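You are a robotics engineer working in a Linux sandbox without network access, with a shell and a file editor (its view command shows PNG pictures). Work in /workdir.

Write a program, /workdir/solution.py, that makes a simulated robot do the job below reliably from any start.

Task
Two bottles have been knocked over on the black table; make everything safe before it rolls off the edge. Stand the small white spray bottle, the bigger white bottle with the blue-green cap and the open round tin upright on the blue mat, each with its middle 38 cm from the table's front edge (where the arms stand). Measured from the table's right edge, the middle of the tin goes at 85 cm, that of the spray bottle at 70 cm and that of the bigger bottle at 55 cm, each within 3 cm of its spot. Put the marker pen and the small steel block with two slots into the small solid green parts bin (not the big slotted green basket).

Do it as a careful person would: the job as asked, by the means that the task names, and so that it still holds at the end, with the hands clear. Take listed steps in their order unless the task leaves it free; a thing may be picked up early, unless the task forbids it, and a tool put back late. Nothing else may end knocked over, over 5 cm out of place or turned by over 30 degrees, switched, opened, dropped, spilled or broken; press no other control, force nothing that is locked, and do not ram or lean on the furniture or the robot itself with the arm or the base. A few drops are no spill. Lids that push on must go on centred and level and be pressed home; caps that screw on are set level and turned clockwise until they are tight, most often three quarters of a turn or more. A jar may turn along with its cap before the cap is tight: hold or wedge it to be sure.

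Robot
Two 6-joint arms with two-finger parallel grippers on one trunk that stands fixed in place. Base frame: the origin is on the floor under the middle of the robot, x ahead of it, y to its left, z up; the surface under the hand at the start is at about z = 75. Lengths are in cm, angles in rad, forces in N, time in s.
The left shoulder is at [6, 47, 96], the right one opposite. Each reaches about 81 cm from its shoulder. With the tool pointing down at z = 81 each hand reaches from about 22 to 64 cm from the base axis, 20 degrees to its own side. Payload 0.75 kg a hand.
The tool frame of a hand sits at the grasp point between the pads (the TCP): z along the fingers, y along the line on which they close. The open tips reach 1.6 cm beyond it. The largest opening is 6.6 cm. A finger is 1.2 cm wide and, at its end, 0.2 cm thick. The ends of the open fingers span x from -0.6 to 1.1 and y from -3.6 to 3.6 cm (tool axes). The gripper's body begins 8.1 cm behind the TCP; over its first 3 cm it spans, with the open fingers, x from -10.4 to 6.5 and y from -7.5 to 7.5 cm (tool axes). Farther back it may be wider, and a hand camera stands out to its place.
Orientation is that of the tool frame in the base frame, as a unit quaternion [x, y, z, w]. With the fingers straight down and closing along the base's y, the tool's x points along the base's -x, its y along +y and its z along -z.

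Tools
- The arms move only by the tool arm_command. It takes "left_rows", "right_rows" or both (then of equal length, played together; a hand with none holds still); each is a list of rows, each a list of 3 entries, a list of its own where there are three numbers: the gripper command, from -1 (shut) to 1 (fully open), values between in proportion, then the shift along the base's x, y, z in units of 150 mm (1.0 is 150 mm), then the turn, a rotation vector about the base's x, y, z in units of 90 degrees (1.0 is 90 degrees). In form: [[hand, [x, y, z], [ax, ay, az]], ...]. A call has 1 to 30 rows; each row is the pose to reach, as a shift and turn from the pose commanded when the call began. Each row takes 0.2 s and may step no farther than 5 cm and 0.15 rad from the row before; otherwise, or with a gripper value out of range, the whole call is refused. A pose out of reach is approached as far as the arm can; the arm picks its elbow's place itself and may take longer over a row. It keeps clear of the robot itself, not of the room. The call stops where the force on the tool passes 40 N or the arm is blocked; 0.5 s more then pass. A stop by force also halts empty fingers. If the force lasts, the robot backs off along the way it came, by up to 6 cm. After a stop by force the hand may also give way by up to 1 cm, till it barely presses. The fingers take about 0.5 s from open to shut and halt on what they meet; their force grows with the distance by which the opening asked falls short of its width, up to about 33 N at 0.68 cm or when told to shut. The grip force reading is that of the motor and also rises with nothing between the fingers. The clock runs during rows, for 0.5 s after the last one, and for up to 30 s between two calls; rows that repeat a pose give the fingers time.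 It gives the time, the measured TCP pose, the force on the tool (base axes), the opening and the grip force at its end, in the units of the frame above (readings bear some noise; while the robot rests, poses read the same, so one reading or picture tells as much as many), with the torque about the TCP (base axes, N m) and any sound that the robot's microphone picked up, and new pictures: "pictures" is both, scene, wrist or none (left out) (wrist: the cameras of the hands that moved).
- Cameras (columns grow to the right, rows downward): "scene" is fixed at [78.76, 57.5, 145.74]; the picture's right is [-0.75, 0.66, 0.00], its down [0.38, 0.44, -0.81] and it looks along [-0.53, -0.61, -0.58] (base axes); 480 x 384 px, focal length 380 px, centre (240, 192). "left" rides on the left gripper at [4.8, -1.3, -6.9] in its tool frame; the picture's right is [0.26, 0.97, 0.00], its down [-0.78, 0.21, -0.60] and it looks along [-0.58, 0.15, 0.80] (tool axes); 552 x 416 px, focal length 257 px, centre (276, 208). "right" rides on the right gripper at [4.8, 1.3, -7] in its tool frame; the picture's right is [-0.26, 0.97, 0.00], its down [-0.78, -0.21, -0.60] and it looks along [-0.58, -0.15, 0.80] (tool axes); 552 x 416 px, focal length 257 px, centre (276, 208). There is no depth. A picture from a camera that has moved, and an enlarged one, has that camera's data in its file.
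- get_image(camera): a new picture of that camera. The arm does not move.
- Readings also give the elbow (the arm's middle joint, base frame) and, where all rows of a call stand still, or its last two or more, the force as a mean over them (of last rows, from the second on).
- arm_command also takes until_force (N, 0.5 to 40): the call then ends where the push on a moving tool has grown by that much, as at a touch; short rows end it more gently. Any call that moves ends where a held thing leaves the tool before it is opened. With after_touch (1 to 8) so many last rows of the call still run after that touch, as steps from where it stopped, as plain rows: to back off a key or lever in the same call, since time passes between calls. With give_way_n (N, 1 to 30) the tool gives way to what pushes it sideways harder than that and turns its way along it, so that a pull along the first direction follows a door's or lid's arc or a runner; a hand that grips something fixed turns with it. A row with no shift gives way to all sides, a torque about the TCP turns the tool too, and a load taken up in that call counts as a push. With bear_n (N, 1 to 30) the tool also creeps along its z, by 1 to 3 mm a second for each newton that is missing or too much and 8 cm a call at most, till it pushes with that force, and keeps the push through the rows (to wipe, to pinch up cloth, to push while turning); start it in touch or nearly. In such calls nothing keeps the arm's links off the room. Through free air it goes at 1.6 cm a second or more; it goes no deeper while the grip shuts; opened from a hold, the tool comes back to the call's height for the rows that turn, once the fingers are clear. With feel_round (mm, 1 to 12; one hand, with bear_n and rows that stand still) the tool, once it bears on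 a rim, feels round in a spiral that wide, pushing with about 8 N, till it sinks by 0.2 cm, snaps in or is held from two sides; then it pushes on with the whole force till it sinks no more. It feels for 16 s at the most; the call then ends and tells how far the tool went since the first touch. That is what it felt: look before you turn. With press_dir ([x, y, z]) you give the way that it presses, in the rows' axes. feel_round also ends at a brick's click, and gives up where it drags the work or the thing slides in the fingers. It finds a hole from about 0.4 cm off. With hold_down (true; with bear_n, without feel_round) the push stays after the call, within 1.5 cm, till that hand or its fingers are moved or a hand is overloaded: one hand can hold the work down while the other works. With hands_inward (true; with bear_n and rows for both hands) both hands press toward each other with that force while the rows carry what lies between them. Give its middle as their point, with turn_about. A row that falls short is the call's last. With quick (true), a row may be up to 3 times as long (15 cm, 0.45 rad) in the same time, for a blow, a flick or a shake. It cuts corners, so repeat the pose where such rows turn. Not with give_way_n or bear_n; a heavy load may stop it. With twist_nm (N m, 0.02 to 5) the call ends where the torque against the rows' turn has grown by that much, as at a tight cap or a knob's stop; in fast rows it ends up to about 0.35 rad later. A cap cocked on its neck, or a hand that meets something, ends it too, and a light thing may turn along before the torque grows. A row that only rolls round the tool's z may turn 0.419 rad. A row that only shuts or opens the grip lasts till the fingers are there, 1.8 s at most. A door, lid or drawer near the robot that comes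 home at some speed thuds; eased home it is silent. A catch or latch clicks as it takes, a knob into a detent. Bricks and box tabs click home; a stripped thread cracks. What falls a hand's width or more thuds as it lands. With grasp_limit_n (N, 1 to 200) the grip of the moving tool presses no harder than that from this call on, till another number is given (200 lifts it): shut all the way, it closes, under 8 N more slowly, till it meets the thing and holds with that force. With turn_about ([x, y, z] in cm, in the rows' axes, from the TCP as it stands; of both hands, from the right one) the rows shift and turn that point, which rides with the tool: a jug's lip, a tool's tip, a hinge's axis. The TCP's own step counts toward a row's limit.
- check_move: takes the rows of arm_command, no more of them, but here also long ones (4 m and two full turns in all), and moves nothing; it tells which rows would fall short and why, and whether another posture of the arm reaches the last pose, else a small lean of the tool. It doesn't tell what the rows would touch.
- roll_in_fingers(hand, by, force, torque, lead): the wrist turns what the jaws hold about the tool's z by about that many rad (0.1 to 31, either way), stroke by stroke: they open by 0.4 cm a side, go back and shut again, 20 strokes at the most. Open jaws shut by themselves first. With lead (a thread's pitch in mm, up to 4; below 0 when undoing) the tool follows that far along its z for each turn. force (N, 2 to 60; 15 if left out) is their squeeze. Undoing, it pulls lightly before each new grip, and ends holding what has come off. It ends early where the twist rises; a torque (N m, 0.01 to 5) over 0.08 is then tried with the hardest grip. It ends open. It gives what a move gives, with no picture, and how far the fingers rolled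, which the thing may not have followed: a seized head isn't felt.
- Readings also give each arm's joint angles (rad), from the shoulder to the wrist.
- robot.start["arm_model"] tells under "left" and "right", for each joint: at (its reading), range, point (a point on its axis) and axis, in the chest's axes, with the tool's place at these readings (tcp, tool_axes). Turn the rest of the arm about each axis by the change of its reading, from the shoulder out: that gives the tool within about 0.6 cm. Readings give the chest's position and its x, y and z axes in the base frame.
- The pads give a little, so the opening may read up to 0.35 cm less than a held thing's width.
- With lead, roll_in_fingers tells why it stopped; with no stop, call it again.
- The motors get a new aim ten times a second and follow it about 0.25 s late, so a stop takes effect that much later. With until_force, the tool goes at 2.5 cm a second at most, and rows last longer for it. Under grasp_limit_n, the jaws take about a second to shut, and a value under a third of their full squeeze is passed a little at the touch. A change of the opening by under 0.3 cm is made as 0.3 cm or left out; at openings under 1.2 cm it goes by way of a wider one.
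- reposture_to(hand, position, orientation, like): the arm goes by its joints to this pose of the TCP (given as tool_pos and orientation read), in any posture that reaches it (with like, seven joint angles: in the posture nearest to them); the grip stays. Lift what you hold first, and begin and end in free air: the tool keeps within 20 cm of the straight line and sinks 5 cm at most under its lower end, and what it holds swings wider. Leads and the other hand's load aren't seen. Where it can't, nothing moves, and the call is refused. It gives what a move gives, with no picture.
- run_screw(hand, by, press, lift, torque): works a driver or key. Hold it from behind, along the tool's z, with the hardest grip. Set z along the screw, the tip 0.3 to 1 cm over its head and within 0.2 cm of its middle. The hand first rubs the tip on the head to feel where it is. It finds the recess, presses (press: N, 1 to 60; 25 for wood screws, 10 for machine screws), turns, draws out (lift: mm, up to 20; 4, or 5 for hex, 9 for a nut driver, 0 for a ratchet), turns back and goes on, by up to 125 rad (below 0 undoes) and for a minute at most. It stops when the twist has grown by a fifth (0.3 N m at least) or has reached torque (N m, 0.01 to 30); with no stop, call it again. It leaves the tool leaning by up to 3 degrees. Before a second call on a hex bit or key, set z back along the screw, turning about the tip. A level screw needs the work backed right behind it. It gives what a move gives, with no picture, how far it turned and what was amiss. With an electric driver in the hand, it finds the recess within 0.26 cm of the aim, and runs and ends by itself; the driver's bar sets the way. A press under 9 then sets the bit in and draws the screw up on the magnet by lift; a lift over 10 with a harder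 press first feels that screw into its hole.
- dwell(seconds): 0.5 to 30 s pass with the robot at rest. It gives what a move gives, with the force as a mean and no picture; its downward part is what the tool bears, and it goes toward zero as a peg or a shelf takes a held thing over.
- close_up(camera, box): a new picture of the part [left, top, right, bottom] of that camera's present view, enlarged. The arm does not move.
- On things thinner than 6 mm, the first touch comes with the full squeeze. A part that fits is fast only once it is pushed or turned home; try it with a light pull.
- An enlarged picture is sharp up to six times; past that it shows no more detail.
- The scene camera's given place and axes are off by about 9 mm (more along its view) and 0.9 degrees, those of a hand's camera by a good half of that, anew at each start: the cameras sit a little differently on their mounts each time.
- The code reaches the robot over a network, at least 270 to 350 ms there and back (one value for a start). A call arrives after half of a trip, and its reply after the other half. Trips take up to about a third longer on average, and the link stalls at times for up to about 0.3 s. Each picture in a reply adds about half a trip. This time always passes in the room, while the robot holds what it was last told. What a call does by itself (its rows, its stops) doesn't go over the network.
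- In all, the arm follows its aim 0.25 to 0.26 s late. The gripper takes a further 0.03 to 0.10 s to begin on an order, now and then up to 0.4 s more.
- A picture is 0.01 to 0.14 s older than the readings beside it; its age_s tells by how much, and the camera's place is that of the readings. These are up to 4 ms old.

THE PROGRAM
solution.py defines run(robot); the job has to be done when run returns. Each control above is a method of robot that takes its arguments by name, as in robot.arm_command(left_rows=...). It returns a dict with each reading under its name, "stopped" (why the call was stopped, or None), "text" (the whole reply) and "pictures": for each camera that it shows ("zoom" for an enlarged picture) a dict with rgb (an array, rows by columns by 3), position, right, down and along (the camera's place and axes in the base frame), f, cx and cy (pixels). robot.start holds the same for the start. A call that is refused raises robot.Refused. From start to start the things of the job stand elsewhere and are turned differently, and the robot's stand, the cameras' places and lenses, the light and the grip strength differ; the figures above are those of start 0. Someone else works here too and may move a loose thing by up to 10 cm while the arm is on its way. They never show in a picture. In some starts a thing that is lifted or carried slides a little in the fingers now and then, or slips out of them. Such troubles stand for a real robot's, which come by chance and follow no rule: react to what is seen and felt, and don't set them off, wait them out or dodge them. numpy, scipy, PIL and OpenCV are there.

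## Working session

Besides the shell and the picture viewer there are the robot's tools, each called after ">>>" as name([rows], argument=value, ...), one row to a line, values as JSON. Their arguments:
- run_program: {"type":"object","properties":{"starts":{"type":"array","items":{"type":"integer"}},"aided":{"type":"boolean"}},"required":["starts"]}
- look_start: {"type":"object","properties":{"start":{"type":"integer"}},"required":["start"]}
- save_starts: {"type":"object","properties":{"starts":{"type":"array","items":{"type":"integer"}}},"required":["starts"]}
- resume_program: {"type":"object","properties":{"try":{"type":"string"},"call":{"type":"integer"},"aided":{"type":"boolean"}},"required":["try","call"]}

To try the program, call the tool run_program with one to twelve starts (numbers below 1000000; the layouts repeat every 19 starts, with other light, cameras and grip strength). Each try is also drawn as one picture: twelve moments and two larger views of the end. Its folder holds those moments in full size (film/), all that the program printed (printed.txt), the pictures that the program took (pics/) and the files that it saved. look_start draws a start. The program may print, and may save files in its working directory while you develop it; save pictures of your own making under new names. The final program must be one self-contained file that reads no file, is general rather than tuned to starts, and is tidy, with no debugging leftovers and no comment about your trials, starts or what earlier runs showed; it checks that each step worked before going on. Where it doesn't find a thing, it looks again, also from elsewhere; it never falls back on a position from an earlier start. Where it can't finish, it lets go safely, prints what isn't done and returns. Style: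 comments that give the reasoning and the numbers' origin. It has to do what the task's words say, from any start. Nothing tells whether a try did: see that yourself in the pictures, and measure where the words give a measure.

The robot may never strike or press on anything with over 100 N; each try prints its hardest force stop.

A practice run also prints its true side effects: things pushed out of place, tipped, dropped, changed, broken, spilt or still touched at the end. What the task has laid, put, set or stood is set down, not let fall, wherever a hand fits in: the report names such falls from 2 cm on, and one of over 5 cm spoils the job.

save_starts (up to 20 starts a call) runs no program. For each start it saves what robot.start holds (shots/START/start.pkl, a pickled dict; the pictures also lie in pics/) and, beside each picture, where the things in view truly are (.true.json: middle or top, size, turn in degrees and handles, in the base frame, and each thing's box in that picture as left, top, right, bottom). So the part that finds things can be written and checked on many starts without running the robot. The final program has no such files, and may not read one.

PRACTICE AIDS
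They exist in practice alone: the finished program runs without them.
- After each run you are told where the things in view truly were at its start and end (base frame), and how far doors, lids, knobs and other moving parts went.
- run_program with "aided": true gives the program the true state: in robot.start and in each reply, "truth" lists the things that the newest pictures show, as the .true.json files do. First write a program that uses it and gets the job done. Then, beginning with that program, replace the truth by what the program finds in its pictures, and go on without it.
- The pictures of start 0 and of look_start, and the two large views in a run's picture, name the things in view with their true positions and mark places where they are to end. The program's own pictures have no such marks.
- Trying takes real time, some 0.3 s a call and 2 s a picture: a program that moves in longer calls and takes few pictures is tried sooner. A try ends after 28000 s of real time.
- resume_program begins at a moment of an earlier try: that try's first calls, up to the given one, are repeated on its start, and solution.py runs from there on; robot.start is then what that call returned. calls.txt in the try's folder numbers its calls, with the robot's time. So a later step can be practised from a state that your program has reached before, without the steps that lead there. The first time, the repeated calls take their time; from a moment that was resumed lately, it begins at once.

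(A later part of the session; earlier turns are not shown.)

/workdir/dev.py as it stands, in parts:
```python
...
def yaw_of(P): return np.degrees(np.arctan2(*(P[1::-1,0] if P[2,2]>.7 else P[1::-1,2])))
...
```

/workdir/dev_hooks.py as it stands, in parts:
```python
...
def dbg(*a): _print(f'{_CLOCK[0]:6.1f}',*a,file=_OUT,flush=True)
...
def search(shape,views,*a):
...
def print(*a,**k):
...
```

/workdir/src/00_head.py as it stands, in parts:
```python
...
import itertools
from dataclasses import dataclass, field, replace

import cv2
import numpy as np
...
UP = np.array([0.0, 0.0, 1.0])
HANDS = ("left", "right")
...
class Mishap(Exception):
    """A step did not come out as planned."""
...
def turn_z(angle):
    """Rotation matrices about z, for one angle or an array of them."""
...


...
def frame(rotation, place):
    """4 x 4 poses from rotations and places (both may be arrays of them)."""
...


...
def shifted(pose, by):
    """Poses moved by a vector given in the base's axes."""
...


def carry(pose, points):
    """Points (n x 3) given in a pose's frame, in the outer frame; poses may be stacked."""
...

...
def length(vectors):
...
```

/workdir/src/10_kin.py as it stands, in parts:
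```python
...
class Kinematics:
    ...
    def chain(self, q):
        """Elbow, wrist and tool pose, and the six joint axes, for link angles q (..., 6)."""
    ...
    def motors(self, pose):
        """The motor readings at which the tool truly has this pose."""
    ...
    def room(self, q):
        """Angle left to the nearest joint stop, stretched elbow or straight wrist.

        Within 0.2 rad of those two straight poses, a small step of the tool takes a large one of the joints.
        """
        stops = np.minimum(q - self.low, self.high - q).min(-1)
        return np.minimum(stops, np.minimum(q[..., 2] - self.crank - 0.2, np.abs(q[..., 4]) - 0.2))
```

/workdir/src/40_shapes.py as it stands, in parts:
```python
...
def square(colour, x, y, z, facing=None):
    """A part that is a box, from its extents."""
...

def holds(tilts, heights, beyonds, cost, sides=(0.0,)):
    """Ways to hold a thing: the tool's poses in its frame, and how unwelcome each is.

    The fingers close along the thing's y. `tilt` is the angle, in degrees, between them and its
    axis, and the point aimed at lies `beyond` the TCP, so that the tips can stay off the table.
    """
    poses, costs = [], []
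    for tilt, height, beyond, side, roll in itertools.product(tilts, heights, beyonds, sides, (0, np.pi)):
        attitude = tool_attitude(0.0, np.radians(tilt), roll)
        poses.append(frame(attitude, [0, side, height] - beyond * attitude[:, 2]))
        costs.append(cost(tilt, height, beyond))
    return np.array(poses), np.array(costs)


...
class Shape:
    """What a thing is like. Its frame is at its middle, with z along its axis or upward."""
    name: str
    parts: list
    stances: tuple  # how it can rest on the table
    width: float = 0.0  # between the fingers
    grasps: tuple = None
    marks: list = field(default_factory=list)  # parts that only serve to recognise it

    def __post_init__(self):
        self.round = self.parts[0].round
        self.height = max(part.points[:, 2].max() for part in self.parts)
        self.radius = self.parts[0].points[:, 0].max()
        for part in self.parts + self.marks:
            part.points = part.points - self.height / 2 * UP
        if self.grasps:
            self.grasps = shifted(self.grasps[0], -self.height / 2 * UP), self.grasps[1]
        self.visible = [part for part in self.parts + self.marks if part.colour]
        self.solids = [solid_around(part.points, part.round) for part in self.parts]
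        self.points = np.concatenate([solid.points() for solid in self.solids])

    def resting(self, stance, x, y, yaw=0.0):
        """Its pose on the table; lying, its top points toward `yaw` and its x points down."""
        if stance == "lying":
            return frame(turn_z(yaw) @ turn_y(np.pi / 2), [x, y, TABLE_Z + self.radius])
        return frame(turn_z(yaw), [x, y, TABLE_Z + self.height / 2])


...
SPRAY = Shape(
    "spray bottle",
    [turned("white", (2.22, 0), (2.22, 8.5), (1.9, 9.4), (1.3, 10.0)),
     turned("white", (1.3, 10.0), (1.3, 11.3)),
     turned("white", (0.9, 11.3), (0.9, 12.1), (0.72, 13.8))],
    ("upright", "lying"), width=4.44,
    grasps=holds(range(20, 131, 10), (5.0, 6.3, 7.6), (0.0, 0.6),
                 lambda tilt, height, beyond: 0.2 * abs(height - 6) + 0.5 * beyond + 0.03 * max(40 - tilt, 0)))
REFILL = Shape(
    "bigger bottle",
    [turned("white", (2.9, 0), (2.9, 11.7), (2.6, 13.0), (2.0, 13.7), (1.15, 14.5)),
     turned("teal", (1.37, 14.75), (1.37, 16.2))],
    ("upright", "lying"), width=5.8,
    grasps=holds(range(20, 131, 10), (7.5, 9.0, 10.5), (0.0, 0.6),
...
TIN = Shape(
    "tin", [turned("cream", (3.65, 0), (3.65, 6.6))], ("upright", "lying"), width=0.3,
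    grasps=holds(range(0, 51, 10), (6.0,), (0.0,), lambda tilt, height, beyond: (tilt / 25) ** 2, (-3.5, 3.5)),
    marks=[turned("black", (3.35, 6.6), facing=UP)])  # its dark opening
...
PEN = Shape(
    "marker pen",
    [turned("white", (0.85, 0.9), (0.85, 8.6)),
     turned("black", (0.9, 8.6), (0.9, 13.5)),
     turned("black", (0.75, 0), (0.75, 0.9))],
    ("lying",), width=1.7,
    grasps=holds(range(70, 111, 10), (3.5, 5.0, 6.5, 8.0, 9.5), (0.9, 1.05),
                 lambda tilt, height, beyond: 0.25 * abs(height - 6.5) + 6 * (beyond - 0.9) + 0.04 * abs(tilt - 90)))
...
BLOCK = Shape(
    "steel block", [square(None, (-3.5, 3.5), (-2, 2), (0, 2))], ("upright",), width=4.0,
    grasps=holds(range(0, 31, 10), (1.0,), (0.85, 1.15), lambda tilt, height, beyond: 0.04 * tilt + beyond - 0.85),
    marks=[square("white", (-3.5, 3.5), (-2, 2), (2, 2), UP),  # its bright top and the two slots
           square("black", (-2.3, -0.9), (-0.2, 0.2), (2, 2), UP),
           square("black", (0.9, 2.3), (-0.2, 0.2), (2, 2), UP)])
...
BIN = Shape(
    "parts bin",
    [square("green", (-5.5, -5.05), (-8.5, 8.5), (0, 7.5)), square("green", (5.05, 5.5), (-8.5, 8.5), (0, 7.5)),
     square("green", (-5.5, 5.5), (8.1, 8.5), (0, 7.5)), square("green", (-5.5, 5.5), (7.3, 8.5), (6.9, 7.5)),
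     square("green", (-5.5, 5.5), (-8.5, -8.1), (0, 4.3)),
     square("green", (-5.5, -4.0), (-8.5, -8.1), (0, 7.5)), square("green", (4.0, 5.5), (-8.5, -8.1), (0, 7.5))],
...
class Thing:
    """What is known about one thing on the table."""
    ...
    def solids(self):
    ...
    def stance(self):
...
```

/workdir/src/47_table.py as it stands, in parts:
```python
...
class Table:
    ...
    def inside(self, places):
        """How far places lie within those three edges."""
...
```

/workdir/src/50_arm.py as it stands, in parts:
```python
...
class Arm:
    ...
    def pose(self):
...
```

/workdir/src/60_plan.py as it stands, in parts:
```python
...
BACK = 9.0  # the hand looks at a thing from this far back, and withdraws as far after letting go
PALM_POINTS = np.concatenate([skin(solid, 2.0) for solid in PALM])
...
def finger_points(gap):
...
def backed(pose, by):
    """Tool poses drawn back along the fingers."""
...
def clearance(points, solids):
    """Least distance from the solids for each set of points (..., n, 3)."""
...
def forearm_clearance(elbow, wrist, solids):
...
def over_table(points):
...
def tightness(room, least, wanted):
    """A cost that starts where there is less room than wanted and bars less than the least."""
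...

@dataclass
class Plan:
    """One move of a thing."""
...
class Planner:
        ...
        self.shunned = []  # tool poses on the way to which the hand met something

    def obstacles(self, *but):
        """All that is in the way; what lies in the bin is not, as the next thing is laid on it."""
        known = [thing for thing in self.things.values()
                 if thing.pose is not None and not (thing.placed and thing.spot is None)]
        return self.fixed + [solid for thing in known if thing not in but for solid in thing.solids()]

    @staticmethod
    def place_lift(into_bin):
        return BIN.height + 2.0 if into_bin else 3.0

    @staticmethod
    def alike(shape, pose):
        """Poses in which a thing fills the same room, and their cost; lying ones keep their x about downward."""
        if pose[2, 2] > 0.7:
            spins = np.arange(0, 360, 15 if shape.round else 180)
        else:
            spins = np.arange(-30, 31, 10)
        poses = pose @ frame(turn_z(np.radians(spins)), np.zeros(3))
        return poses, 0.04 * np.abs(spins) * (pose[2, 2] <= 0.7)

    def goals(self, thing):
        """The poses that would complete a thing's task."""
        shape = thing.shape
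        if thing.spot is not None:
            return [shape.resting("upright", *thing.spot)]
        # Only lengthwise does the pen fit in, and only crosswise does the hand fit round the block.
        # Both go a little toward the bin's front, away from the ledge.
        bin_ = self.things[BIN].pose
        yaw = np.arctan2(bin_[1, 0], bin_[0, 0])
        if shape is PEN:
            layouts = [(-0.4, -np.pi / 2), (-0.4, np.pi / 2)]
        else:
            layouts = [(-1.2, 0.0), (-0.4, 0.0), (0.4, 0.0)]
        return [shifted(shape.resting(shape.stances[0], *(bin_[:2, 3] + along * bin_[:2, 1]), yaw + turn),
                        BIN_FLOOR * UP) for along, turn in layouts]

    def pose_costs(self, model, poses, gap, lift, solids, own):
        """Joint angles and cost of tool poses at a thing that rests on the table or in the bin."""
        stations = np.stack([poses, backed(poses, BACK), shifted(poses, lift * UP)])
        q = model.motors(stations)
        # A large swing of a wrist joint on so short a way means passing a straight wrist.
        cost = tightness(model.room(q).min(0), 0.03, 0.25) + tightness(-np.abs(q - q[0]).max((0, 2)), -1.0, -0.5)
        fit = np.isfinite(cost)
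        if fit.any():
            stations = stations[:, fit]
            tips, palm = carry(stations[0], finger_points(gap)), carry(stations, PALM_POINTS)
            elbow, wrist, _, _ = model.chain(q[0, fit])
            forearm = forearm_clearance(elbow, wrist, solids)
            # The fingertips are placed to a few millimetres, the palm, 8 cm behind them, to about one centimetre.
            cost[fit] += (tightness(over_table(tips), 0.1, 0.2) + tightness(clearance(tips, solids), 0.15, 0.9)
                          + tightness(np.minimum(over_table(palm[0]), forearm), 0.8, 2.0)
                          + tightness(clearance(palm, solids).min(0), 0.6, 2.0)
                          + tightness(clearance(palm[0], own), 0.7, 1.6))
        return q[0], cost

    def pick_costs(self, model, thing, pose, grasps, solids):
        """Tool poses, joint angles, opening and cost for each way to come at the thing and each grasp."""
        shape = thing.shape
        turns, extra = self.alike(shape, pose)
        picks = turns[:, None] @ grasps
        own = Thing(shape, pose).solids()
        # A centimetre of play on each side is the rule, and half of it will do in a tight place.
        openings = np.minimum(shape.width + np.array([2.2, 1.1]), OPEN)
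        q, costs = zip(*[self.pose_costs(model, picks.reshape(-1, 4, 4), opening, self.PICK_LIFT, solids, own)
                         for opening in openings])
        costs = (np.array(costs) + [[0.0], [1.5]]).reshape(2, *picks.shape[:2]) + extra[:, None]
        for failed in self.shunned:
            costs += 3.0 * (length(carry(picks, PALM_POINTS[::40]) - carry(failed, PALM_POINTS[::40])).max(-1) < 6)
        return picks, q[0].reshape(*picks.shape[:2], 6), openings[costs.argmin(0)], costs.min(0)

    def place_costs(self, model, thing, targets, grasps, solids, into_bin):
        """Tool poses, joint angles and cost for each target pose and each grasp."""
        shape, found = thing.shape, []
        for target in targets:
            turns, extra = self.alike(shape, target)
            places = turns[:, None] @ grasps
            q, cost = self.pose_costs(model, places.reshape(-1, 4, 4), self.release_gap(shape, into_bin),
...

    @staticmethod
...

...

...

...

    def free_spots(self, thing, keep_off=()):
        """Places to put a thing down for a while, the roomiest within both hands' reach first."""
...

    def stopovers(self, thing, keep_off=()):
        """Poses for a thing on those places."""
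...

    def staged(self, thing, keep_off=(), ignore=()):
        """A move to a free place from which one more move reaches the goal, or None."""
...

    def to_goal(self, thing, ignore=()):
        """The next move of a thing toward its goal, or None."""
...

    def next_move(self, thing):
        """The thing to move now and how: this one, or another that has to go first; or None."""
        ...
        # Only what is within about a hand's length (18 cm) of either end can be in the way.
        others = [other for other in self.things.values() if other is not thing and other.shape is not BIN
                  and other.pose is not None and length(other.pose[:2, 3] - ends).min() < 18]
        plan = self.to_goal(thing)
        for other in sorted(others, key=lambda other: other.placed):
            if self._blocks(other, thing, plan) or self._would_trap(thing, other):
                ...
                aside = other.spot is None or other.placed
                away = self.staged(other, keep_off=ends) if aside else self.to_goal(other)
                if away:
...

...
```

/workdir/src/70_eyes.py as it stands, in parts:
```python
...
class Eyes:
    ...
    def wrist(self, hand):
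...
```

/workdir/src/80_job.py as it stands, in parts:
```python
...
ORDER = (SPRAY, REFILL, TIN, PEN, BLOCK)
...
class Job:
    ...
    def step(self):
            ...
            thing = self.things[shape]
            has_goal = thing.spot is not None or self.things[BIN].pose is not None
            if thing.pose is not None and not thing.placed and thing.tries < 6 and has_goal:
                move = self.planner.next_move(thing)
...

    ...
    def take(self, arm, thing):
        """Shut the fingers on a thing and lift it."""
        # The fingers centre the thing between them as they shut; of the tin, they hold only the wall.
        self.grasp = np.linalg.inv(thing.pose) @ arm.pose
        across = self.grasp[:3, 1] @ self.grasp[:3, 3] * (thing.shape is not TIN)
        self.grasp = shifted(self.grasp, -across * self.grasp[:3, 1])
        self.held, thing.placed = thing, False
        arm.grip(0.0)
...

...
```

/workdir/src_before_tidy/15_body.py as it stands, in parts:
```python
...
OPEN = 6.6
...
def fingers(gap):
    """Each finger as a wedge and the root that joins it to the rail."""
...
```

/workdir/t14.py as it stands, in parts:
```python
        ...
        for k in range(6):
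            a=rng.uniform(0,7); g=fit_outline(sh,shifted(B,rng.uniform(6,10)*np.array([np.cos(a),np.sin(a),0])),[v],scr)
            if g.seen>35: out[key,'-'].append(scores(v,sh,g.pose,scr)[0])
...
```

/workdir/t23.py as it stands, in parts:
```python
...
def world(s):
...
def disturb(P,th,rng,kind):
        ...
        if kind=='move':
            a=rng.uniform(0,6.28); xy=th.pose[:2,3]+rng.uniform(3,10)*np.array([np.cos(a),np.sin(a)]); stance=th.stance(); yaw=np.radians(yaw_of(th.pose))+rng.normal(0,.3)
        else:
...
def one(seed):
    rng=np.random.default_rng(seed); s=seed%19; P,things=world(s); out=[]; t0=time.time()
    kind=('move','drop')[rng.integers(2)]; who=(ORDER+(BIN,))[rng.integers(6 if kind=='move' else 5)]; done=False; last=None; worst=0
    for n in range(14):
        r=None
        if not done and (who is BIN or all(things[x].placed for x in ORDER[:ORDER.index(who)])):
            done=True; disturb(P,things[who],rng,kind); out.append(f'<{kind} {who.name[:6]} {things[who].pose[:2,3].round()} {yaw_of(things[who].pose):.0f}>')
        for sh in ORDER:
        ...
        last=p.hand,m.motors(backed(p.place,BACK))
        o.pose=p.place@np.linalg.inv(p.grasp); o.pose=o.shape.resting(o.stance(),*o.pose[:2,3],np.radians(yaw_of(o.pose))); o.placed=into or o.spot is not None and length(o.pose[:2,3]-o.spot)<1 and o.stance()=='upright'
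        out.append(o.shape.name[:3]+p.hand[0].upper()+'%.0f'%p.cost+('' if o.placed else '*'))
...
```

```bash
cd /workdir && python - <<'EOF'
def edit(path, *pairs):
    s=open(path).read()
    for a,b in pairs:
        assert s.count(a)==1,(path,s.count(a),a)
        s=s.replace(a,b)
    open(path,'w').write(s)
edit('src/10_kin.py',
('''        Within 0.2 rad of those two straight poses, a small step of the tool takes a large one of the joints.
''','''        Within 0.2 rad of a straight wrist, a small step of the tool takes a large one of the joints. Within
        0.5 rad of a stretched elbow, the joints' friction has so short a lever that it reads as a 40 N collision.
'''),
('q[..., 2] - self.crank - 0.2,','q[..., 2] - self.crank - 0.5,'))
edit('src/40_shapes.py',
('holds(range(70, 111, 10), (3.5','holds(range(40, 141, 10), (3.5'),
('holds(range(0, 31, 10), (1.0,)','holds(range(0, 51, 10), (1.0,)'))
EOF
cat > t26.py <<'EOF'
from t23 import *
def far(arg):
    s,k=arg; sh=ORDER[k]; P,things=world(s); th=things[sh]; home=th.pose; out=''; t0=time.time()
    for x in ORDER[:k]: things[x].pose=P.goals(things[x])[0]; things[x].placed=True
    for a in np.radians(np.arange(0,360,45)):
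        th.pose=shifted(home,DIST*np.array([np.cos(a),np.sin(a),0])); pts=carry(th.pose,sh.points)
        if clearance(pts,P.obstacles(th))<1 or P.table.inside(pts).min()<0 or length((th.pose-things[BIN].pose)[:2,3])<7: out+='.'; continue
        c=min(P.pick_costs(arm.model,th,th.pose,sh.grasps[0],P.fixed+things[BIN].solids())[3].min() for arm in P.arms.values())
        out+='X' if not np.isfinite(c) else str(int(min(c,9)))
    return out
DIST=float(sys.argv[1])
if __name__=='__main__':
    with mp.Pool(2) as p: R=p.map(far,[(s,k) for s in range(19) for k in range(5)])
    for s in range(19): print(s,*R[5*s:5*s+5])
EOF
time OMP_NUM_THREADS=1 OPENBLAS_NUM_THREADS=1 python t26.py 10
```

```text
0 10000000 000.0..0 00000000 000X...0 000....0
1 0..00..0 00..0000 000000.. 0.0000.. 00000000
2 000.00.. 0..00000 000....0 .00000.. .000000.
3 000.0..0 .0.000.. 000...00 00000000 0.0000..
4 0...00.0 00..0000 0000.000 ..000000 00000000
5 000000.. .0.0000. 0000.000 ..0000.. X.000000
6 00..00.. 00..0... 000000.0 00000..0 00000000
7 00...00. 00...000 00000..0 00000..0 000...00
8 0...0000 000..000 0000.000 .0000000 0000X000
9 000...00 00.....0 0000.00. 00000.00 00000..0
10 000...00 00..0000 00000000 00000..0 00000000
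11 00.00000 000...00 0000.00. 00000000 000....0
12 ....000. 0.00..00 000000.. .00000.. ..00000.
13 000000.0 00....00 00000000 000...00 000...00
14 0...0000 000000.0 00000000 00000000 00000...
15 00..00.0 00...000 00000000 00000.00 000...00
16 0000...0 ...00000 000...00 0000000. ..000000
17 00.00..0 00..0.00 0000.000 00000000 00000000
18 000..... 00...... 000..... 00000... 0000X0.0
real	1m47.893s
user	3m18.082s
sys	0m13.228s
```

```bash
cd /workdir && python - <<'EOF'
s=open('t23.py').read()
s=s.replace("rng.uniform(3,10)","rng.uniform(6,10)").replace("+rng.normal(0,.3)","+rng.normal(0,.05)")
s=s.replace("done=False; last=None","""done=False
    if seed>=1000: kind='move'; who=(PEN,BLOCK,BLOCK,REFILL,SPRAY,TIN)[rng.integers(6)]
    when=rng.integers(ORDER.index(who)+1) if seed>=1000 else 9
    if seed==107: done=True; P,things=world(12); things[BLOCK].pose=BLOCK.resting('upright',56.9,-7.2,np.radians(-81)); things[SPRAY].pose=SPRAY.resting('upright',61.6,4.2); things[SPRAY].placed=True
    last=None""")
s=s.replace("ORDER[:ORDER.index(who)]","ORDER[:min(when,ORDER.index(who))]")
open('t23.py','w').write(s)
EOF
python t24.py 107; (OMP_NUM_THREADS=1 OPENBLAS_NUM_THREADS=1 python t23.py 1000 1190 > t23.out 2>&1 &) ; grep -h -A60 "is not where it was" runs/01[789]*/dbg.txt >/dev/null; python - <<'EOF'
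import re,glob,numpy as np
for f in sorted(glob.glob('/workdir/runs/01[789]*/dbg.txt')):
    pos={}; lost=None; cur=None
    for l in open(f):
        m=re.search(r'NOTE (.*?) \[(.*?)\]',l)
        if 'MOVE' in l: cur=l.split('MOVE')[1].split('[')[0].strip()
        if m:
            p=np.array(m[2].split(),float)
            if m[1]==lost: print(f[14:27],lost,'during',cur,pos[lost][:2].round(),(p-pos[lost])[:2].round(1)); lost=None
            pos[m[1]]=p
        m=re.search(r'PRINT The (.*) is not where',l)
        if m: lost=m[1]
EOF
```

```text
(False, np.float64(2.261694535976483), '107 L12 none:big tinL1 none:big marL2* none:big marR1 none:big none:ste 424s')
017_start40/d marker pen during spray bottle [32. 10.] [-0.1  0.1]
017_start42/d tin during tin [31. 31.] [ 1.2 -5.4]
017_start47/d tin during tin [30. 25.] [-5.5 -2.3]
017_start49/d marker pen during marker pen [38. 16.] [-2.5  6.2]
017_start50/d marker pen during tin [43.  5.] [-0.1 -0.2]
017_start50/d parts bin during marker pen [ 34. -30.] [-0.3  0.2]
018_start55/d tin during tin [29. 37.] [-3.  -7.7]
018_start56/d tin during tin [25. 10.] [-1.6  4.9]
018_start58/d tin during tin [34. 30.] [1.3 9.1]
018_start65/d marker pen during marker pen [26.  4.] [ 8.7 -4.2]
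018_start68/d tin during tin [31. 32.] [-5.1 -4.4]
019_start101/ steel block during steel block [ 36. -10.] [5.2 6.8]
019_start102/ steel block during steel block [31. -9.] [8.2 1.4]
019_start107/ steel block during steel block [51. -6.] [ 6.3 -1.2]
019_start108/ tin during tin [38. 54.] [ 8.4 -2.8]
019_start111/ tin during tin [28. 27.] [0.5 8.4]
```

```bash
cd /workdir && pkill -f t23.py; cat t23.out; python - <<'EOF'
def edit(path, *pairs):
    s=open(path).read()
    for a,b in pairs:
        assert s.count(a)==1,(path,s.count(a),a)
        s=s.replace(a,b)
    open(path,'w').write(s)
p='src/60_plan.py'; s=open(p).read()
a=s.index('    def pose_costs('); b=s.index('    def free_spots(')
s=s[:a]+'''    @staticmethod
    def release_gap(shape, into_bin):
        """The opening for letting go; between the bin's walls there is room for little."""
        return min(shape.width + (0.8 if into_bin else 2.2), OPEN)

    @staticmethod
    def _rate(model, poses, cost, gap, lift, solids, own):
        """Add to the cost of tool poses at a resting thing what reach and room there are; `own` is that thing."""
        stations = np.stack([poses, backed(poses, BACK), shifted(poses, lift * UP)])
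        q = model.motors(stations)
        # A large swing of a wrist joint on so short a way means passing a straight wrist.
        cost = (cost + tightness(model.room(q).min(0), 0.03, 0.25)
                + tightness(-np.abs(q - q[0]).max((0, -1)), -1.0, -0.5)
                + tightness(over_table(carry(poses, np.reshape(fingers(gap), (-1, 3)))), 0.1, 0.2))
        fit = np.isfinite(cost)
        if fit.any():
            tips, palm = carry(poses[fit], finger_points(gap)), carry(stations[:, fit], PALM_POINTS)
            forearm = forearm_clearance(*model.chain(q[0, fit])[:2], solids)
            # The fingertips are placed to a few millimetres, the palm, 8 cm behind them, to about one centimetre.
            cost[fit] += (tightness(clearance(tips, solids), 0.15, 0.9)
                          + tightness(np.minimum(over_table(palm[0]), forearm), 0.8, 2.0)
                          + tightness(clearance(palm, solids).min(0), 0.6, 2.0)
                          + tightness(clearance(palm[0], own), 0.7, 1.6))
        return Options(poses, q[0], np.full(cost.shape, gap), cost)

    def picks(self, thing, pose, ignore):
        """For each hand, its options for taking a thing up from this pose."""
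        shape, solids, own = thing.shape, self.obstacles(thing, *ignore), Thing(thing.shape, pose).solids()
        turns, extra = self.alike(shape, pose)
        poses = turns[:, None] @ shape.grasps
        cost = extra[:, None] + shape.grasp_costs
        for failed in self.shunned:
            cost += 3.0 * (length(carry(poses, PALM_POINTS[::40]) - carry(failed, PALM_POINTS[::40])).max(-1) < 6)

        def rated(*variants):
            return {hand: Options.join(self._rate(arm.model, each, cost + more, min(shape.width + play, OPEN),
                                                  self.PICK_LIFT, solids, own) for each, play, more in variants)
                    for hand, arm in self.arms.items()}

        # A centimetre of play on each side is the rule, and half of it will do in a tight place.
        options = rated((poses, 2.2, 0.0), (poses, 1.1, 1.5))
        if thing.spot is None and not possible(options):
            # Coming askew brings a slanted hand's wrist up to 4 cm closer. The shutting fingers turn the thing square.
            options = rated(*[(frame(turn_z(skew) @ poses[..., :3, :3], poses[..., :3, 3]), 2.6, 2.0 + 8 * abs(skew))
                              for skew in (-0.26, -0.13, 0.13, 0.26)])
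        return options

    def _place_options(self, model, thing, targets, grasps, into_bin, ignore):
        shape, solids, options = thing.shape, self.obstacles(thing, *ignore), []
        for target in targets:
            turns, extra = self.alike(shape, target)
            raised = carry(shifted(target, np.outer([1, 3, 5], UP)), shape.points)
            cost = extra[:, None] + tightness(clearance(raised, solids).min(), 0.2, 1.0)
            options.append(self._rate(model, turns[:, None] @ grasps, cost, self.release_gap(shape, into_bin),
                                      self.place_lift(into_bin), solids, Thing(shape, target).solids()))
        return Options.join(options)

    def places(self, thing, targets, into_bin, ignore):
        """For each hand, its options for setting a thing down at one of the target poses."""
        return {hand: self._place_options(arm.model, thing, targets, thing.shape.grasps, into_bin, ignore)
                for hand, arm in self.arms.items()}

    @staticmethod
    def pair(picks, places):
        """The best move from one of the picks to one of the places with the same hand and grasp, or None."""
        plans = []
        for hand in HANDS:
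            pick, place = picks[hand], places[hand]
            total = pick.cost[:, None] + place.cost + 0.25 * np.abs(pick.q[:, None] - place.q).sum(-1)
            a, b, grasp = np.unravel_index(total.argmin(), total.shape)
            if np.isfinite(total.min()):
                plans.append(Plan(hand, pick.opening[a, grasp], pick.poses[a, grasp], place.poses[b, grasp],
                                  total.min()))
        return min(plans, key=lambda plan: plan.cost, default=None)

    def onward(self, arm, thing, grasps, wish):
        """Where to set down a held thing: as wished (None for its goal), else at any free place.

        It goes by the first of the grasps that allows any, and gives that grasp, the tool's pose and
        whether this is in the bin.
        """
        choices = [([wish], False)] if wish is not None else []
        if wish is None and (thing.spot is not None or self.things[BIN].pose is not None):
            choices = [(self.goals(thing), thing.spot is None)]
        choices += [([pose], False) for pose in self.stopovers(thing)]
        # If the fingertips reach lower than the thing, they will meet the table first, so it ends a little higher.
        for grasp, (targets, into_bin), higher in itertools.product(grasps, choices, (0.0, 0.5, 1.0)):
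            targets = shifted(np.array(targets), higher * UP)
            options = self._place_options(arm.model, thing, targets, grasp[None], into_bin, ())
            best = (options.cost + 0.5 * np.abs(options.q - arm.q).sum(-1)).argmin()
            if np.isfinite(options.cost[best, 0]):
                return grasp, options.poses[best, 0], into_bin
        raise Mishap(f"there is no place to set the {thing.shape.name} down")

'''+s[b:]
a=s.index('    def staged('); b=s.index('    def next_move(')
s=s[:a]+'''    def toward_goal(self, thing, ignore=(), keep_off=None):
        """The next move of a thing toward its goal, or None; a hard move is split in two by a stopover.

        With `keep_off`, the thing is to go to a stopover in any case, and one away from those places.
        """
        picks = self.picks(thing, thing.pose, ignore)
        if not possible(picks):
            return None
        goals = self.places(thing, self.goals(thing), thing.spot is None, ignore)
        plan = None if keep_off else self.pair(picks, goals)
        if plan and plan.cost <= self.EASY or not possible(goals):
            return plan
        detour = None
        for stopover in self.stopovers(thing, keep_off or ()):
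            first = self.pair(picks, self.places(thing, [stopover], False, ignore))
            if first and (detour is None or first.cost < detour.cost):
                second = self.pair(self.picks(thing, stopover, ignore), goals)
                if second and (detour is None or first.cost + second.cost < detour.cost):
                    detour = replace(first, cost=first.cost + second.cost, stopover=stopover)
                # The roomiest places come first, so there is little to gain once the second move is easy.
                if second and second.cost < self.EASY / 2:
                    break
        return detour if detour and (plan is None or detour.cost + 1.5 < plan.cost) else plan

'''+s[b:]
s=s.replace('self.staged(other, keep_off=ends) if aside else self.to_goal(other)','self.toward_goal(other, keep_off=ends if aside else None)').replace('self.to_goal(','self.toward_goal(')
s=s.replace('''@dataclass
class Plan:''','''class Options(NamedTuple):
    """Tool poses at a thing, a column for each grasp, with their joint angles, openings and costs."""
    poses: np.ndarray
    q: np.ndarray
    opening: np.ndarray
    cost: np.ndarray  # infinite where a pose can't be taken

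    @classmethod
    def join(cls, several):
        return cls(*map(np.concatenate, zip(*several)))


def possible(options):
    """Whether any hand can take any of its options."""
    return any(np.isfinite(each.cost).any() for each in options.values())


@dataclass
class Plan:''')
open(p,'w').write(s)
edit('src/00_head.py',('import dataclass, field, replace\n','import dataclass, field, replace\nfrom typing import NamedTuple\n'))
edit('src/40_shapes.py',
('    grasps: tuple = None\n','    holds: tuple = None\n'),
('''        if self.grasps:
            self.grasps = shifted(self.grasps[0], -self.height / 2 * UP), self.grasps[1]
''','''        if self.holds:
            self.grasps, self.grasp_costs = shifted(self.holds[0], -self.height / 2 * UP), self.holds[1]
'''),
('def holds(tilts','def ways_to_hold(tilts'),
('''    """Ways to hold a thing: the tool's poses in its frame, and how unwelcome each is.''','''    """The tool's poses in a thing's frame, and how unwelcome each is.'''))
import re
s=open('src/40_shapes.py').read()
s=s.replace('grasps=holds(','holds=ways_to_hold(\n        ').replace('\n                 lambda tilt','\n        lambda tilt')
open('src/40_shapes.py','w').write(s)
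edit('src/80_job.py',
('''        # The fingers centre the thing between them as they shut; of the tin, they hold only the wall.
        self.grasp = np.linalg.inv(thing.pose) @ arm.pose
        across = self.grasp[:3, 1] @ self.grasp[:3, 3] * (thing.shape is not TIN)
        self.grasp = shifted(self.grasp, -across * self.grasp[:3, 1])
''','''        # As they shut, the fingers turn its length square to them and centre it; the tin is held by its wall.
        grasp = np.linalg.inv(thing.pose) @ arm.pose
        closing = grasp[:3, 1] * ([1, 1, 0] if thing.shape.round else [0, 1, 1])
        closing /= length(closing)
        squared = Rotation.from_rotvec(np.cross(grasp[:3, 1], closing)).as_matrix() @ grasp[:3, :3]
        self.grasp = frame(squared, grasp[:3, 3] - closing @ grasp[:3, 3] * (thing.shape is not TIN) * closing)
'''))
edit('t23.py',("o.pose=p.place@np.linalg.inv(p.grasp); o.pose=o.shape.resting(o.stance(),*o.pose[:2,3],np.radians(yaw_of(o.pose))); ","o.pose=p.stopover if p.stopover is not None else P.goals(o)[0]; "))
EOF
sed -n '/^SPRAY = /,/^BIN_FLOOR/p' src/40_shapes.py; python build.py final && python lint.py; time python t24.py 107 12 100 3
```

```text
SPRAY = Shape(
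    "spray bottle",
    [turned("white", (2.22, 0), (2.22, 8.5), (1.9, 9.4), (1.3, 10.0)),
     turned("white", (1.3, 10.0), (1.3, 11.3)),
     turned("white", (0.9, 11.3), (0.9, 12.1), (0.72, 13.8))],
    ("upright", "lying"), width=4.44,
    holds=ways_to_hold(
        range(20, 131, 10), (5.0, 6.3, 7.6), (0.0, 0.6),
        lambda tilt, height, beyond: 0.2 * abs(height - 6) + 0.5 * beyond + 0.03 * max(40 - tilt, 0)))
REFILL = Shape(
    "bigger bottle",
    [turned("white", (2.9, 0), (2.9, 11.7), (2.6, 13.0), (2.0, 13.7), (1.15, 14.5)),
     turned("teal", (1.37, 14.75), (1.37, 16.2))],
    ("upright", "lying"), width=5.8,
    holds=ways_to_hold(
        range(20, 131, 10), (7.5, 9.0, 10.5), (0.0, 0.6),
        lambda tilt, height, beyond: 0.2 * abs(height - 8.5) + beyond + 0.03 * max(40 - tilt, 0)))
# The tin is wider than the hand opens, so it is pinched by its wall, one finger inside.
TIN = Shape(
    "tin", [turned("cream", (3.65, 0), (3.65, 6.6))], ("upright", "lying"), width=0.3,
    holds=ways_to_hold(
        range(0, 51, 10), (6.0,), (0.0,), lambda tilt, height, beyond: (tilt / 25) ** 2, (-3.5, 3.5)),
    marks=[turned("black", (3.35, 6.6), facing=UP)])  # its dark opening
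# The pen is thinner than the fingertips are long, so it is held by their very ends.
PEN = Shape(
    "marker pen",
    [turned("white", (0.85, 0.9), (0.85, 8.6)),
     turned("black", (0.9, 8.6), (0.9, 13.5)),
     turned("black", (0.75, 0), (0.75, 0.9))],
    ("lying",), width=1.7,
    holds=ways_to_hold(
        range(40, 141, 10), (3.5, 5.0, 6.5, 8.0, 9.5), (0.9, 1.05),
        lambda tilt, height, beyond: 0.25 * abs(height - 6.5) + 6 * (beyond - 0.9) + 0.04 * abs(tilt - 90)))
# The block is heavy, so it is held at its middle only.
BLOCK = Shape(
    "steel block", [square(None, (-3.5, 3.5), (-2, 2), (0, 2))], ("upright",), width=4.0,
    holds=ways_to_hold(
        range(0, 51, 10), (1.0,), (0.85, 1.15), lambda tilt, height, beyond: 0.04 * tilt + beyond - 0.85),
    marks=[square("white", (-3.5, 3.5), (-2, 2), (2, 2), UP),  # its bright top and the two slots
           square("black", (-2.3, -0.9), (-0.2, 0.2), (2, 2), UP),
           square("black", (0.9, 2.3), (-0.2, 0.2), (2, 2), UP)])
# The bin has a low front wall between two posts, and a ledge along the top of its back wall.
BIN_FLOOR, BIN_INSIDE = 0.4, np.array([5.0, 8.0])
1983 lines
(True, np.float64(12.113376676870617), '107 L12 steR12* bigR1 tinL1 marL4* marR3 steR1 7s')
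(False, np.float64(4.046370092793338), '12 L12 sprL1 <drop bigger [63. -8.] 126> steR2* none:big tinL1 none:big marL4* none:big marR3 none:big steR1 none:big 6s')
(True, np.float64(2.288364667612913), '100 L5 sprL0 bigR1 tinL1 marR2 <drop steel  [ 39. -30.] -10> steR1 5s')
(True, np.float64(1.789157707620134), '3 L3 <drop spray  [44.  9.] 34> sprL1 bigL0 tinL0 marR2 steR1 3s')
real	0m22.322s
user	0m21.218s
sys	0m1.300s
```

```bash
cd /workdir && python - <<'EOF'
def edit(path, *pairs):
    s=open(path).read()
    for a,b in pairs:
        assert s.count(a)>=1,(path,s.count(a),a)
        s=s.replace(a,b)
    open(path,'w').write(s)
edit('src/40_shapes.py',('holds=ways','ways=ways'),('    holds: tuple = None\n','    ways: tuple = None  # to hold it\n'),('self.holds','self.ways'))
edit('src/60_plan.py',
('''        detour = None
''','''        detour, unavoidable = None, min(each.cost.min() for each in picks.values())
'''),
('''                # The roomiest places come first, so there is little to gain once the second move is easy.
                if second and second.cost < self.EASY / 2:
                    break
''','''            if detour and detour.cost < unavoidable + self.EASY:
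                break
'''),
('''    def goals(self, thing):
''','''    def has_goal(self, thing):
        return thing.spot is not None or self.things[BIN].pose is not None

    def goals(self, thing):
'''),
('if wish is None and (thing.spot is not None or self.things[BIN].pose is not None):','if wish is None and self.has_goal(thing):'),
('''        others = [other for other in self.things.values() if other is not thing and other.shape is not BIN
                  and other.pose is not None and length(other.pose[:2, 3] - ends).min() < 18]
''','''        others = [other for other in self.things.values()
                  if other is not thing and other.shape is not BIN and other.pose is not None
                  and self.has_goal(other) and length(other.pose[:2, 3] - ends).min() < 18]
'''))
edit('src/80_job.py',
('''            has_goal = thing.spot is not None or self.things[BIN].pose is not None
''',''),
('thing.tries < 6 and has_goal:','thing.tries < 6 and self.planner.has_goal(thing):'))
EOF
python build.py final && python lint.py; python t24.py 107; python build.py dev
```

```text
1985 lines
(True, np.float64(9.406876449314852), '107 L12 steR9* bigR1 tinL1 marL4* marR3 steR1 6s')
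```

>>> run_program(starts=[107,102])

```text
start 107: the program ran to its end; ended at 459 s after 269 calls; force stops 0; side effects: none; picture: runs/020_start107/film.png
truly, at the start (base frame, cm): white spray bottle middle [42.0, 0.4, 80.4], turned -90.0 degrees; blue mat top [64.0, 0.0, 75.0], turned -90.0 degrees; refill bottle middle [44.0, -18.2, 82.9], turned -90.0 degrees; cream tin middle [37.5, 12.8, 78.3], turned 118.0 degrees; gauge block middle [50.8, -6.2, 76.0], turned -83.0 degrees; green spare bin middle [33.6, -29.9, 78.7], turned 178.0 degrees; marker pen middle [43.6, 5.0, 75.9], turned -175.0 degrees; refill cap middle [44.0, -18.2, 90.4], turned -90.0 degrees; spray button middle [42.0, 0.4, 87.8], slid to -0.0 (shut 0.0, open 0.5); spray head middle [42.0, 0.4, 81.3], turned -90.0 degrees
truly, at the end (base frame, cm): white spray bottle middle [61.8, 3.8, 80.4], turned -101.0 degrees; refill bottle middle [60.6, -10.6, 82.9], turned -142.0 degrees; cream tin middle [61.6, 18.9, 78.3], turned 135.0 degrees; gauge block middle [32.9, -28.8, 76.4], turned 167.0 degrees; green spare bin middle [33.6, -29.9, 78.7], turned 178.0 degrees; marker pen middle [37.6, -29.7, 76.2], turned -92.0 degrees; parts scale tare button middle [51.4, -62.3, 76.9], slid to -0.0 (shut 0.0, open 0.2); counter key middle [52.9, -39.0, 80.8], slid to -0.0 (shut 0.0, open 0.6)
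truly, parts that move: spray button slides from 0 (shut) to 5 (open) mm: -0 at the start, -0 to -0 on the way, -0 at the end; parts scale tare button slides from 0 (shut) to 2 (open) mm: -0 at the start, -0 to -0 on the way, -0 at the end; counter key slides from 0 (shut) to 6 (open) mm: -0 at the start, -0 to -0 on the way, -0 at the end; reset knob turns from 0 (shut) to 360 (open) degrees: -0 at the start, -0 to -0 on the way, -0 at the end
Trouble: the right arm stopped: stopped in row 10 (right hand): the held thing left the tool; the commanded pose is now the measured one.
The marker pen is not where it was.
Trouble: the right arm stopped: stopped in row 17 (right hand): the held thing left the tool; the commanded pose is now the measured one.
All five things are in their places.

start 102: the program ran to its end; ended at 329 s after 196 calls; force stops 0; side effects: none; picture: runs/020_start102/film.png
truly, at the start (base frame, cm): white spray bottle middle [42.0, 5.4, 80.4], turned -90.0 degrees; blue mat top [64.0, 5.0, 75.0], turned -90.0 degrees; refill bottle middle [44.0, -13.2, 82.9], turned -90.0 degrees; cream tin middle [39.3, 14.1, 78.3], turned 90.0 degrees; gauge block middle [31.7, -8.7, 76.0], turned -84.0 degrees; green spare bin middle [32.9, -41.1, 78.7], turned 165.0 degrees; marker pen middle [40.7, 1.9, 75.9], turned -15.0 degrees; refill cap middle [44.0, -13.2, 90.4], turned -90.0 degrees; spray button middle [42.0, 5.4, 87.8], slid to -0.0 (shut 0.0, open 0.5); spray head middle [42.0, 5.4, 81.3], turned -90.0 degrees
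truly, at the end (base frame, cm): white spray bottle middle [61.5, 9.1, 80.4], turned -119.0 degrees; blue mat top [64.0, 5.0, 75.0], turned -90.0 degrees; refill bottle middle [60.7, -5.5, 82.9], turned -120.0 degrees; cream tin middle [61.1, 24.3, 78.3], turned 98.0 degrees; gauge block middle [34.5, -40.3, 77.6], turned 166.0 degrees; green spare bin middle [32.9, -41.1, 78.7], turned 165.0 degrees; marker pen middle [32.4, -41.1, 76.3], turned -99.0 degrees; parts scale tare button middle [51.4, -57.3, 76.9], slid to -0.0 (shut 0.0, open 0.2)
truly, parts that move: spray button slides from 0 (shut) to 5 (open) mm: -0 at the start, -0 to -0 on the way, -0 at the end; parts scale tare button slides from 0 (shut) to 2 (open) mm: -0 at the start, -0 to -0 on the way, -0 at the end; counter key slides from 0 (shut) to 6 (open) mm: -0 at the start, -0 to -0 on the way, -0 at the end; reset knob turns from 0 (shut) to 360 (open) degrees: -0 at the start, -0 to -0 on the way, -0 at the end
All five things are in their places.
```

```bash
cd /workdir && grep -h "MOVE\|PRINT\|NOTE" runs/020_start107/dbg.txt | cut -c1-150 | tail -n +7; grep -B9 STOPPED runs/020_start107/dbg.txt | cut -c1-170; grep -A48 "MOVE steel" runs/020_start107/dbg.txt | grep -v "PIC\|fit  [^s]\|fit  spr" | cut -c1-130 | head -42
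```

```text
  86.4 MOVE spray bottle [41.79  0.5  81.9 ] upright left cost 0.6 t60 open 6.6 stop None
 156.6 NOTE spray bottle [61.55  3.91 81.9 ] upright placed True [61.    4.01]
 156.6 MOVE bigger bottle [ 43.8  -18.01  83.1 ] upright right cost 0.6 t60 open 6.6 stop None
 188.8 PRINT Trouble: the right arm stopped: stopped in row 10 (right hand): the held thing left the tool; the commanded pose is now the measured one.
 204.2 NOTE bigger bottle [ 60.39 -10.32  83.1 ] upright placed True [ 61.01 -10.99]
 204.2 MOVE tin [37.28 12.88 78.3 ] upright left cost 1.2 t20 open 2.5 stop None
 250.6 NOTE tin [61.25 18.99 78.3 ] upright placed True [60.98 19.01]
 250.6 MOVE marker pen [43.5   4.92 75.85] lying left cost 2.3 t90 open 3.9 stop [31.   -0.05 75.85]
 263.4 PRINT The marker pen is not where it was.
 276.4 NOTE marker pen [37.45  6.88 75.85] lying placed False None
 276.4 MOVE marker pen [37.45  6.88 75.85] lying left cost 1.9 t90 open 3.9 stop [31.   -0.05 75.85]
 315.9 NOTE marker pen [30.74  0.07 75.85] lying placed False None
 315.9 MOVE marker pen [30.74  0.07 75.85] lying right cost 0.9 t90 open 3.9 stop None
 367.5 NOTE marker pen [ 33.7  -29.3   76.44] lying placed True None
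 367.5 MOVE steel block [50.55 -6.01 76.  ] upright left cost 6.9 t40 open 6.2 stop [31.   -0.05 76.  ]
 409.9 NOTE steel block [31.06 -0.06 76.  ] upright placed False None
 409.9 MOVE steel block [31.06 -0.06 76.  ] upright right cost 0.9 t0 open 6.2 stop None
 440.8 PRINT Trouble: the right arm stopped: stopped in row 17 (right hand): the held thing left the tool; the commanded pose is now the measured one.
 452.9 NOTE steel block [ 32.78 -28.64  76.32] upright placed True None
 458.1 PRINT All five things are in their places.
 179.0       r 3 at [ 44.57 -20.64  85.54] miss [ 0.01 -0.06  0.04] gap 6.6 F [5.1, -0.4, 4.7] cmd [-0.12  0.34  0.21] way ++++-- L [ 3 -5  8  7 -3  0]
 179.0   PIC 38 approach ['right']
 179.0     fit  bigger bottle right 0.65/62 [ 0.02  0.09 -0.  ] 0 deg
 180.9       r 3 at [ 43.67 -17.96  83.75] miss [-0.23  0.01 -0.25] gap 6.6 F [-13.0, -5.5, 5.5] cmd [0.43 0.35 0.72] way ++-+-- L [ 3 -5 13  7 -3  0]
 182.0       r 1 at [ 43.83 -17.9   83.82] miss [-0.07  0.07 -0.18] gap 6.6 F [-9.2, -3.9, 4.2] cmd [0.41 0.28 0.8 ] way ++-+-- L [ 1 -6  9  8  0  0]
 182.0   PIC 39 approach ['right']
 182.0     fit  bigger bottle right 0.59/47 [-0.03  0.12 -0.  ] 0 deg
 184.0       r 2 at [ 43.93 -17.86  83.86] miss [ 0.03  0.12 -0.14] gap 5.38 F [-4.4, -2.3, 4.6] cmd [0.31 0.24 0.76] way ++-+-- L [ 1 -6  9  8  0  0]
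 185.4       r 3 at [ 43.59 -17.98  86.55] miss [-0.34 -0.12 -0.81] gap 5.38 F [13.8, 4.7, -11.2] cmd [0.18 0.29 2.45] way +-+-++ L [ 1 -3  8  0  0  0]
 188.8 STOPPED stopped in row 10 (right hand): the held thing left the tool; the commanded pose is now the measured one
--
 428.2       r 3 at [31.23  0.01 79.93] miss [ 0.07 -0.1   0.08] gap 6.17 F [3.7, 6.0, 4.7] cmd [-0.07  0.28  0.21] way ++++-+ L [-3  0  0  0  0 -2]
 428.2   PIC 91 approach ['right']
 428.2     fit  steel block right 0.82/58 [0.02 0.01 0.  ] 0 deg
 430.3       r 3 at [31.13 -0.16 76.67] miss [-0.04 -0.29 -0.18] gap 6.17 F [-2.4, -4.0, 5.3] cmd [0.05 0.48 0.46] way ++++-- L [-3  0  0  0  0  4]
 431.3       r 1 at [31.25  0.21 76.83] miss [ 0.08  0.09 -0.02] gap 6.17 F [-9.6, -18.7, 3.5] cmd [0.19 0.72 0.82] way ++-+-- L [-1  0 -3 -1 -1  3]
 431.3   PIC 92 approach ['right']
 431.3     fit  steel block right 0.86/55 [-0.02  0.03 -0.  ] 0 deg
 433.4       r 2 at [31.29  0.35 76.94] miss [0.11 0.22 0.09] gap 3.96 F [0.1, 1.0, 5.6] cmd [0.15 0.58 0.72] way ++-+-- L [-1  0 -3 -1 -1  3]
 435.6       r 7 at [31.21  0.29 80.21] miss [-0.07 -0.06 -0.23] gap 3.96 F [-3.6, -7.0, -5.6] cmd [0.36 0.9  2.29] way +--++- L [-1 -3 -3 -1  0  3]
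 440.8 STOPPED stopped in row 17 (right hand): the held thing left the tool; the commanded pose is now the measured one
 367.5 MOVE steel block [50.55 -6.01 76.  ] upright left cost 6.9 t40 open 6.2 stop [31.   -0.05 76.  ]
 374.7       r 24 at [ 26.02 -62.02 108.12] miss [ 0.02 -0.02  0.12] gap 2.57 F [0.1, -0.1, -9.3] cmd [-0.11  0.09  1.02] way ----
 380.2       l 23 at [49.67  0.4  83.96] miss [-0.07 -0.06  0.19] gap 3.86 F [-14.7, 13.2, 4.3] cmd [ 0.04 -0.59  0.86] way ++-+-+
 382.5       l 2 at [49.71  0.42 83.88] miss [-0.03 -0.03  0.1 ] gap 6.17 F [-1.3, 1.3, -0.1] cmd [-0.   -0.61  0.95] way ++-+-+ L
 382.5     fit  steel block left 0.85/60 [ 0.06 -0.07  0.  ] 0 deg
 384.7       l 3 at [50.08 -1.47 81.58] miss [0.06 0.06 0.11] gap 6.17 F [-16.0, 15.5, 4.1] cmd [-0.1  -0.74  1.  ] way ++---+ L [
 384.7     fit  steel block left 0.87/60 [0. 0. 0.] 0 deg
 386.8       l 3 at [50.25 -3.54 79.15] miss [-0.02 -0.11 -0.03] gap 6.17 F [-19.0, 16.3, 5.2] cmd [-0.11 -0.59  1.15] way ++--++ 
 386.8     fit  steel block left 0.87/60 [ 0.01 -0.05 -0.  ] 0 deg
 388.9       l 3 at [50.48 -5.43 76.91] miss [-0.05 -0.03  0.03] gap 6.17 F [-20.0, 18.8, 5.9] cmd [-0.08 -0.71  1.16] way ++--++ 
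 388.9     fit  steel block left 0.88/60 [-0.    0.01 -0.  ] 0 deg
 390.9       l 2 at [50.53 -5.46 77.03] miss [ 0.   -0.07  0.15] gap 3.96 F [-10.0, 10.7, 4.4] cmd [-0.13 -0.67  1.03] way ++--++ 
 393.3       l 7 at [50.25 -5.3  79.96] miss [-0.28  0.16 -0.57] gap 3.96 F [11.0, -8.5, -3.8] cmd [ 0.17 -0.92  3.26] way +-+-++ 
 396.1       l 10 at [30.83  0.78 79.44] miss [-0.17  0.09 -0.44] gap 3.96 F [10.1, -10.7, -11.3] cmd [ 0.15 -0.64  2.74] way +-++
 397.2       l 1 at [30.99  0.86 79.7 ] miss [-0.01  0.17 -0.18] gap 3.96 F [0.5, -2.6, -9.2] cmd [ 0.62 -0.98  3.14] way ----++ L
 397.2     fit HAND steel block left 0.83/45 [ 0.09 -0.08 -0.12] 1 deg
 397.2 LOWER
 399.7       l 1 at [30.79  0.88 79.84] miss [-0.12  0.17 -0.2 ] gap 3.96 F [0.9, 0.8, -10.2] cmd [ 0.41 -1.15  3.17] way +----+ L
 401.0       l 2 at [30.74  1.02 77.95] miss [-0.17  0.32 -0.29] gap 3.96 F [-7.9, 10.2, 4.9] cmd [ 0.11 -0.76  0.94] way ++-+-- L
 402.0       l 1 at [30.79  1.04 77.58] miss [-0.12  0.33 -0.24] gap 3.96 F [-5.4, 8.5, 5.4] cmd [ 0.06 -0.78  0.88] way ++-+-- L 
 403.1       l 1 at [30.86  1.01 77.21] miss [-0.05  0.31 -0.19] gap 3.96 F [-4.5, 8.9, 5.6] cmd [-0.01 -0.75  0.82] way ++-+-- L 
 404.1       l 1 at [30.97  0.8  77.13] miss [0.06 0.1  0.15] gap 3.96 F [-6.6, 10.4, 10.0] cmd [-0.12 -0.54  0.49] way ++-+-- L [
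 405.2       l 1 at [30.99  0.71 77.09] miss [ 0.03 -0.09 -0.04] gap 3.96 F [-0.4, 1.3, 6.0] cmd [-0.09 -0.35  0.67] way ++-+-- L 
 405.2 TOUCH at [0.09 0.   0.05]
 407.5       l 2 at [31.06  0.58 77.2 ] miss [ 0.09 -0.22  0.07] gap 6.17 F [0.9, -2.3, 0.3] cmd [-0.14 -0.22  0.56] way ++-+-- L 
 409.9       l 8 at [31.15  6.36 84.39] miss [ 0.2  -0.05  0.34] gap 6.17 F [7.8, -10.6, -8.9] cmd [ 0.09 -0.23  1.81] way --+-++ 
 409.9     fit  steel block left 0.80/59 [-0.03  0.01  0.  ] 0 deg
 409.9 NOTE steel block [31.06 -0.06 76.  ] upright placed False None
 409.9 MOVE steel block [31.06 -0.06 76.  ] upright right cost 0.9 t0 open 6.2 stop None
 416.3       l 21 at [ 26.26  62.   107.85] miss [ 0.26 -0.   -0.15] gap 6.17 F [1.0, 0.2, -7.1] cmd [-0.46 -0.08  1.19] way ----+
 421.8       r 23 at [31.15 -0.14 86.04] miss [ 0.08 -0.08  0.19] gap 2.57 F [-10.0, -19.6, 2.1] cmd [0.15 0.71 0.65] way ++-+-+ L
 424.1       r 2 at [31.17 -0.09 86.01] miss [ 0.11 -0.03  0.16] gap 6.17 F [-1.3, -3.2, -1.4] cmd [0.13 0.66 0.68] way ++-+-+ L [
 424.1     fit  steel block right 0.72/60 [0.11 0.16 0.  ] 0 deg
 426.1       r 3 at [31.29  0.12 82.73] miss [ 0.11  0.02 -0.12] gap 6.17 F [2.0, 2.2, 6.0] cmd [-0.12  0.14  0.4 ] way ++++-+ L [
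 426.1     fit  steel block right 0.79/59 [-0.02  0.02  0.  ] 0 deg
 428.2       r 3 at [31.23  0.01 79.93] miss [ 0.07 -0.1   0.08] gap 6.17 F [3.7, 6.0, 4.7] cmd [-0.07  0.28  0.21] way ++++-+ L [
 428.2     fit  steel block right 0.82/58 [0.02 0.01 0.  ] 0 deg
 430.3       r 3 at [31.13 -0.16 76.67] miss [-0.04 -0.29 -0.18] gap 6.17 F [-2.4, -4.0, 5.3] cmd [0.05 0.48 0.46] way ++++-- L [-
 431.3       r 1 at [31.25  0.21 76.83] miss [ 0.08  0.09 -0.02] gap 6.17 F [-9.6, -18.7, 3.5] cmd [0.19 0.72 0.82] way ++-+-- L [
 431.3     fit  steel block right 0.86/55 [-0.02  0.03 -0.  ] 0 deg
 433.4       r 2 at [31.29  0.35 76.94] miss [0.11 0.22 0.09] gap 3.96 F [0.1, 1.0, 5.6] cmd [0.15 0.58 0.72] way ++-+-- L [-1  0 
 435.6       r 7 at [31.21  0.29 80.21] miss [-0.07 -0.06 -0.23] gap 3.96 F [-3.6, -7.0, -5.6] cmd [0.36 0.9  2.29] way +--++- L [
```

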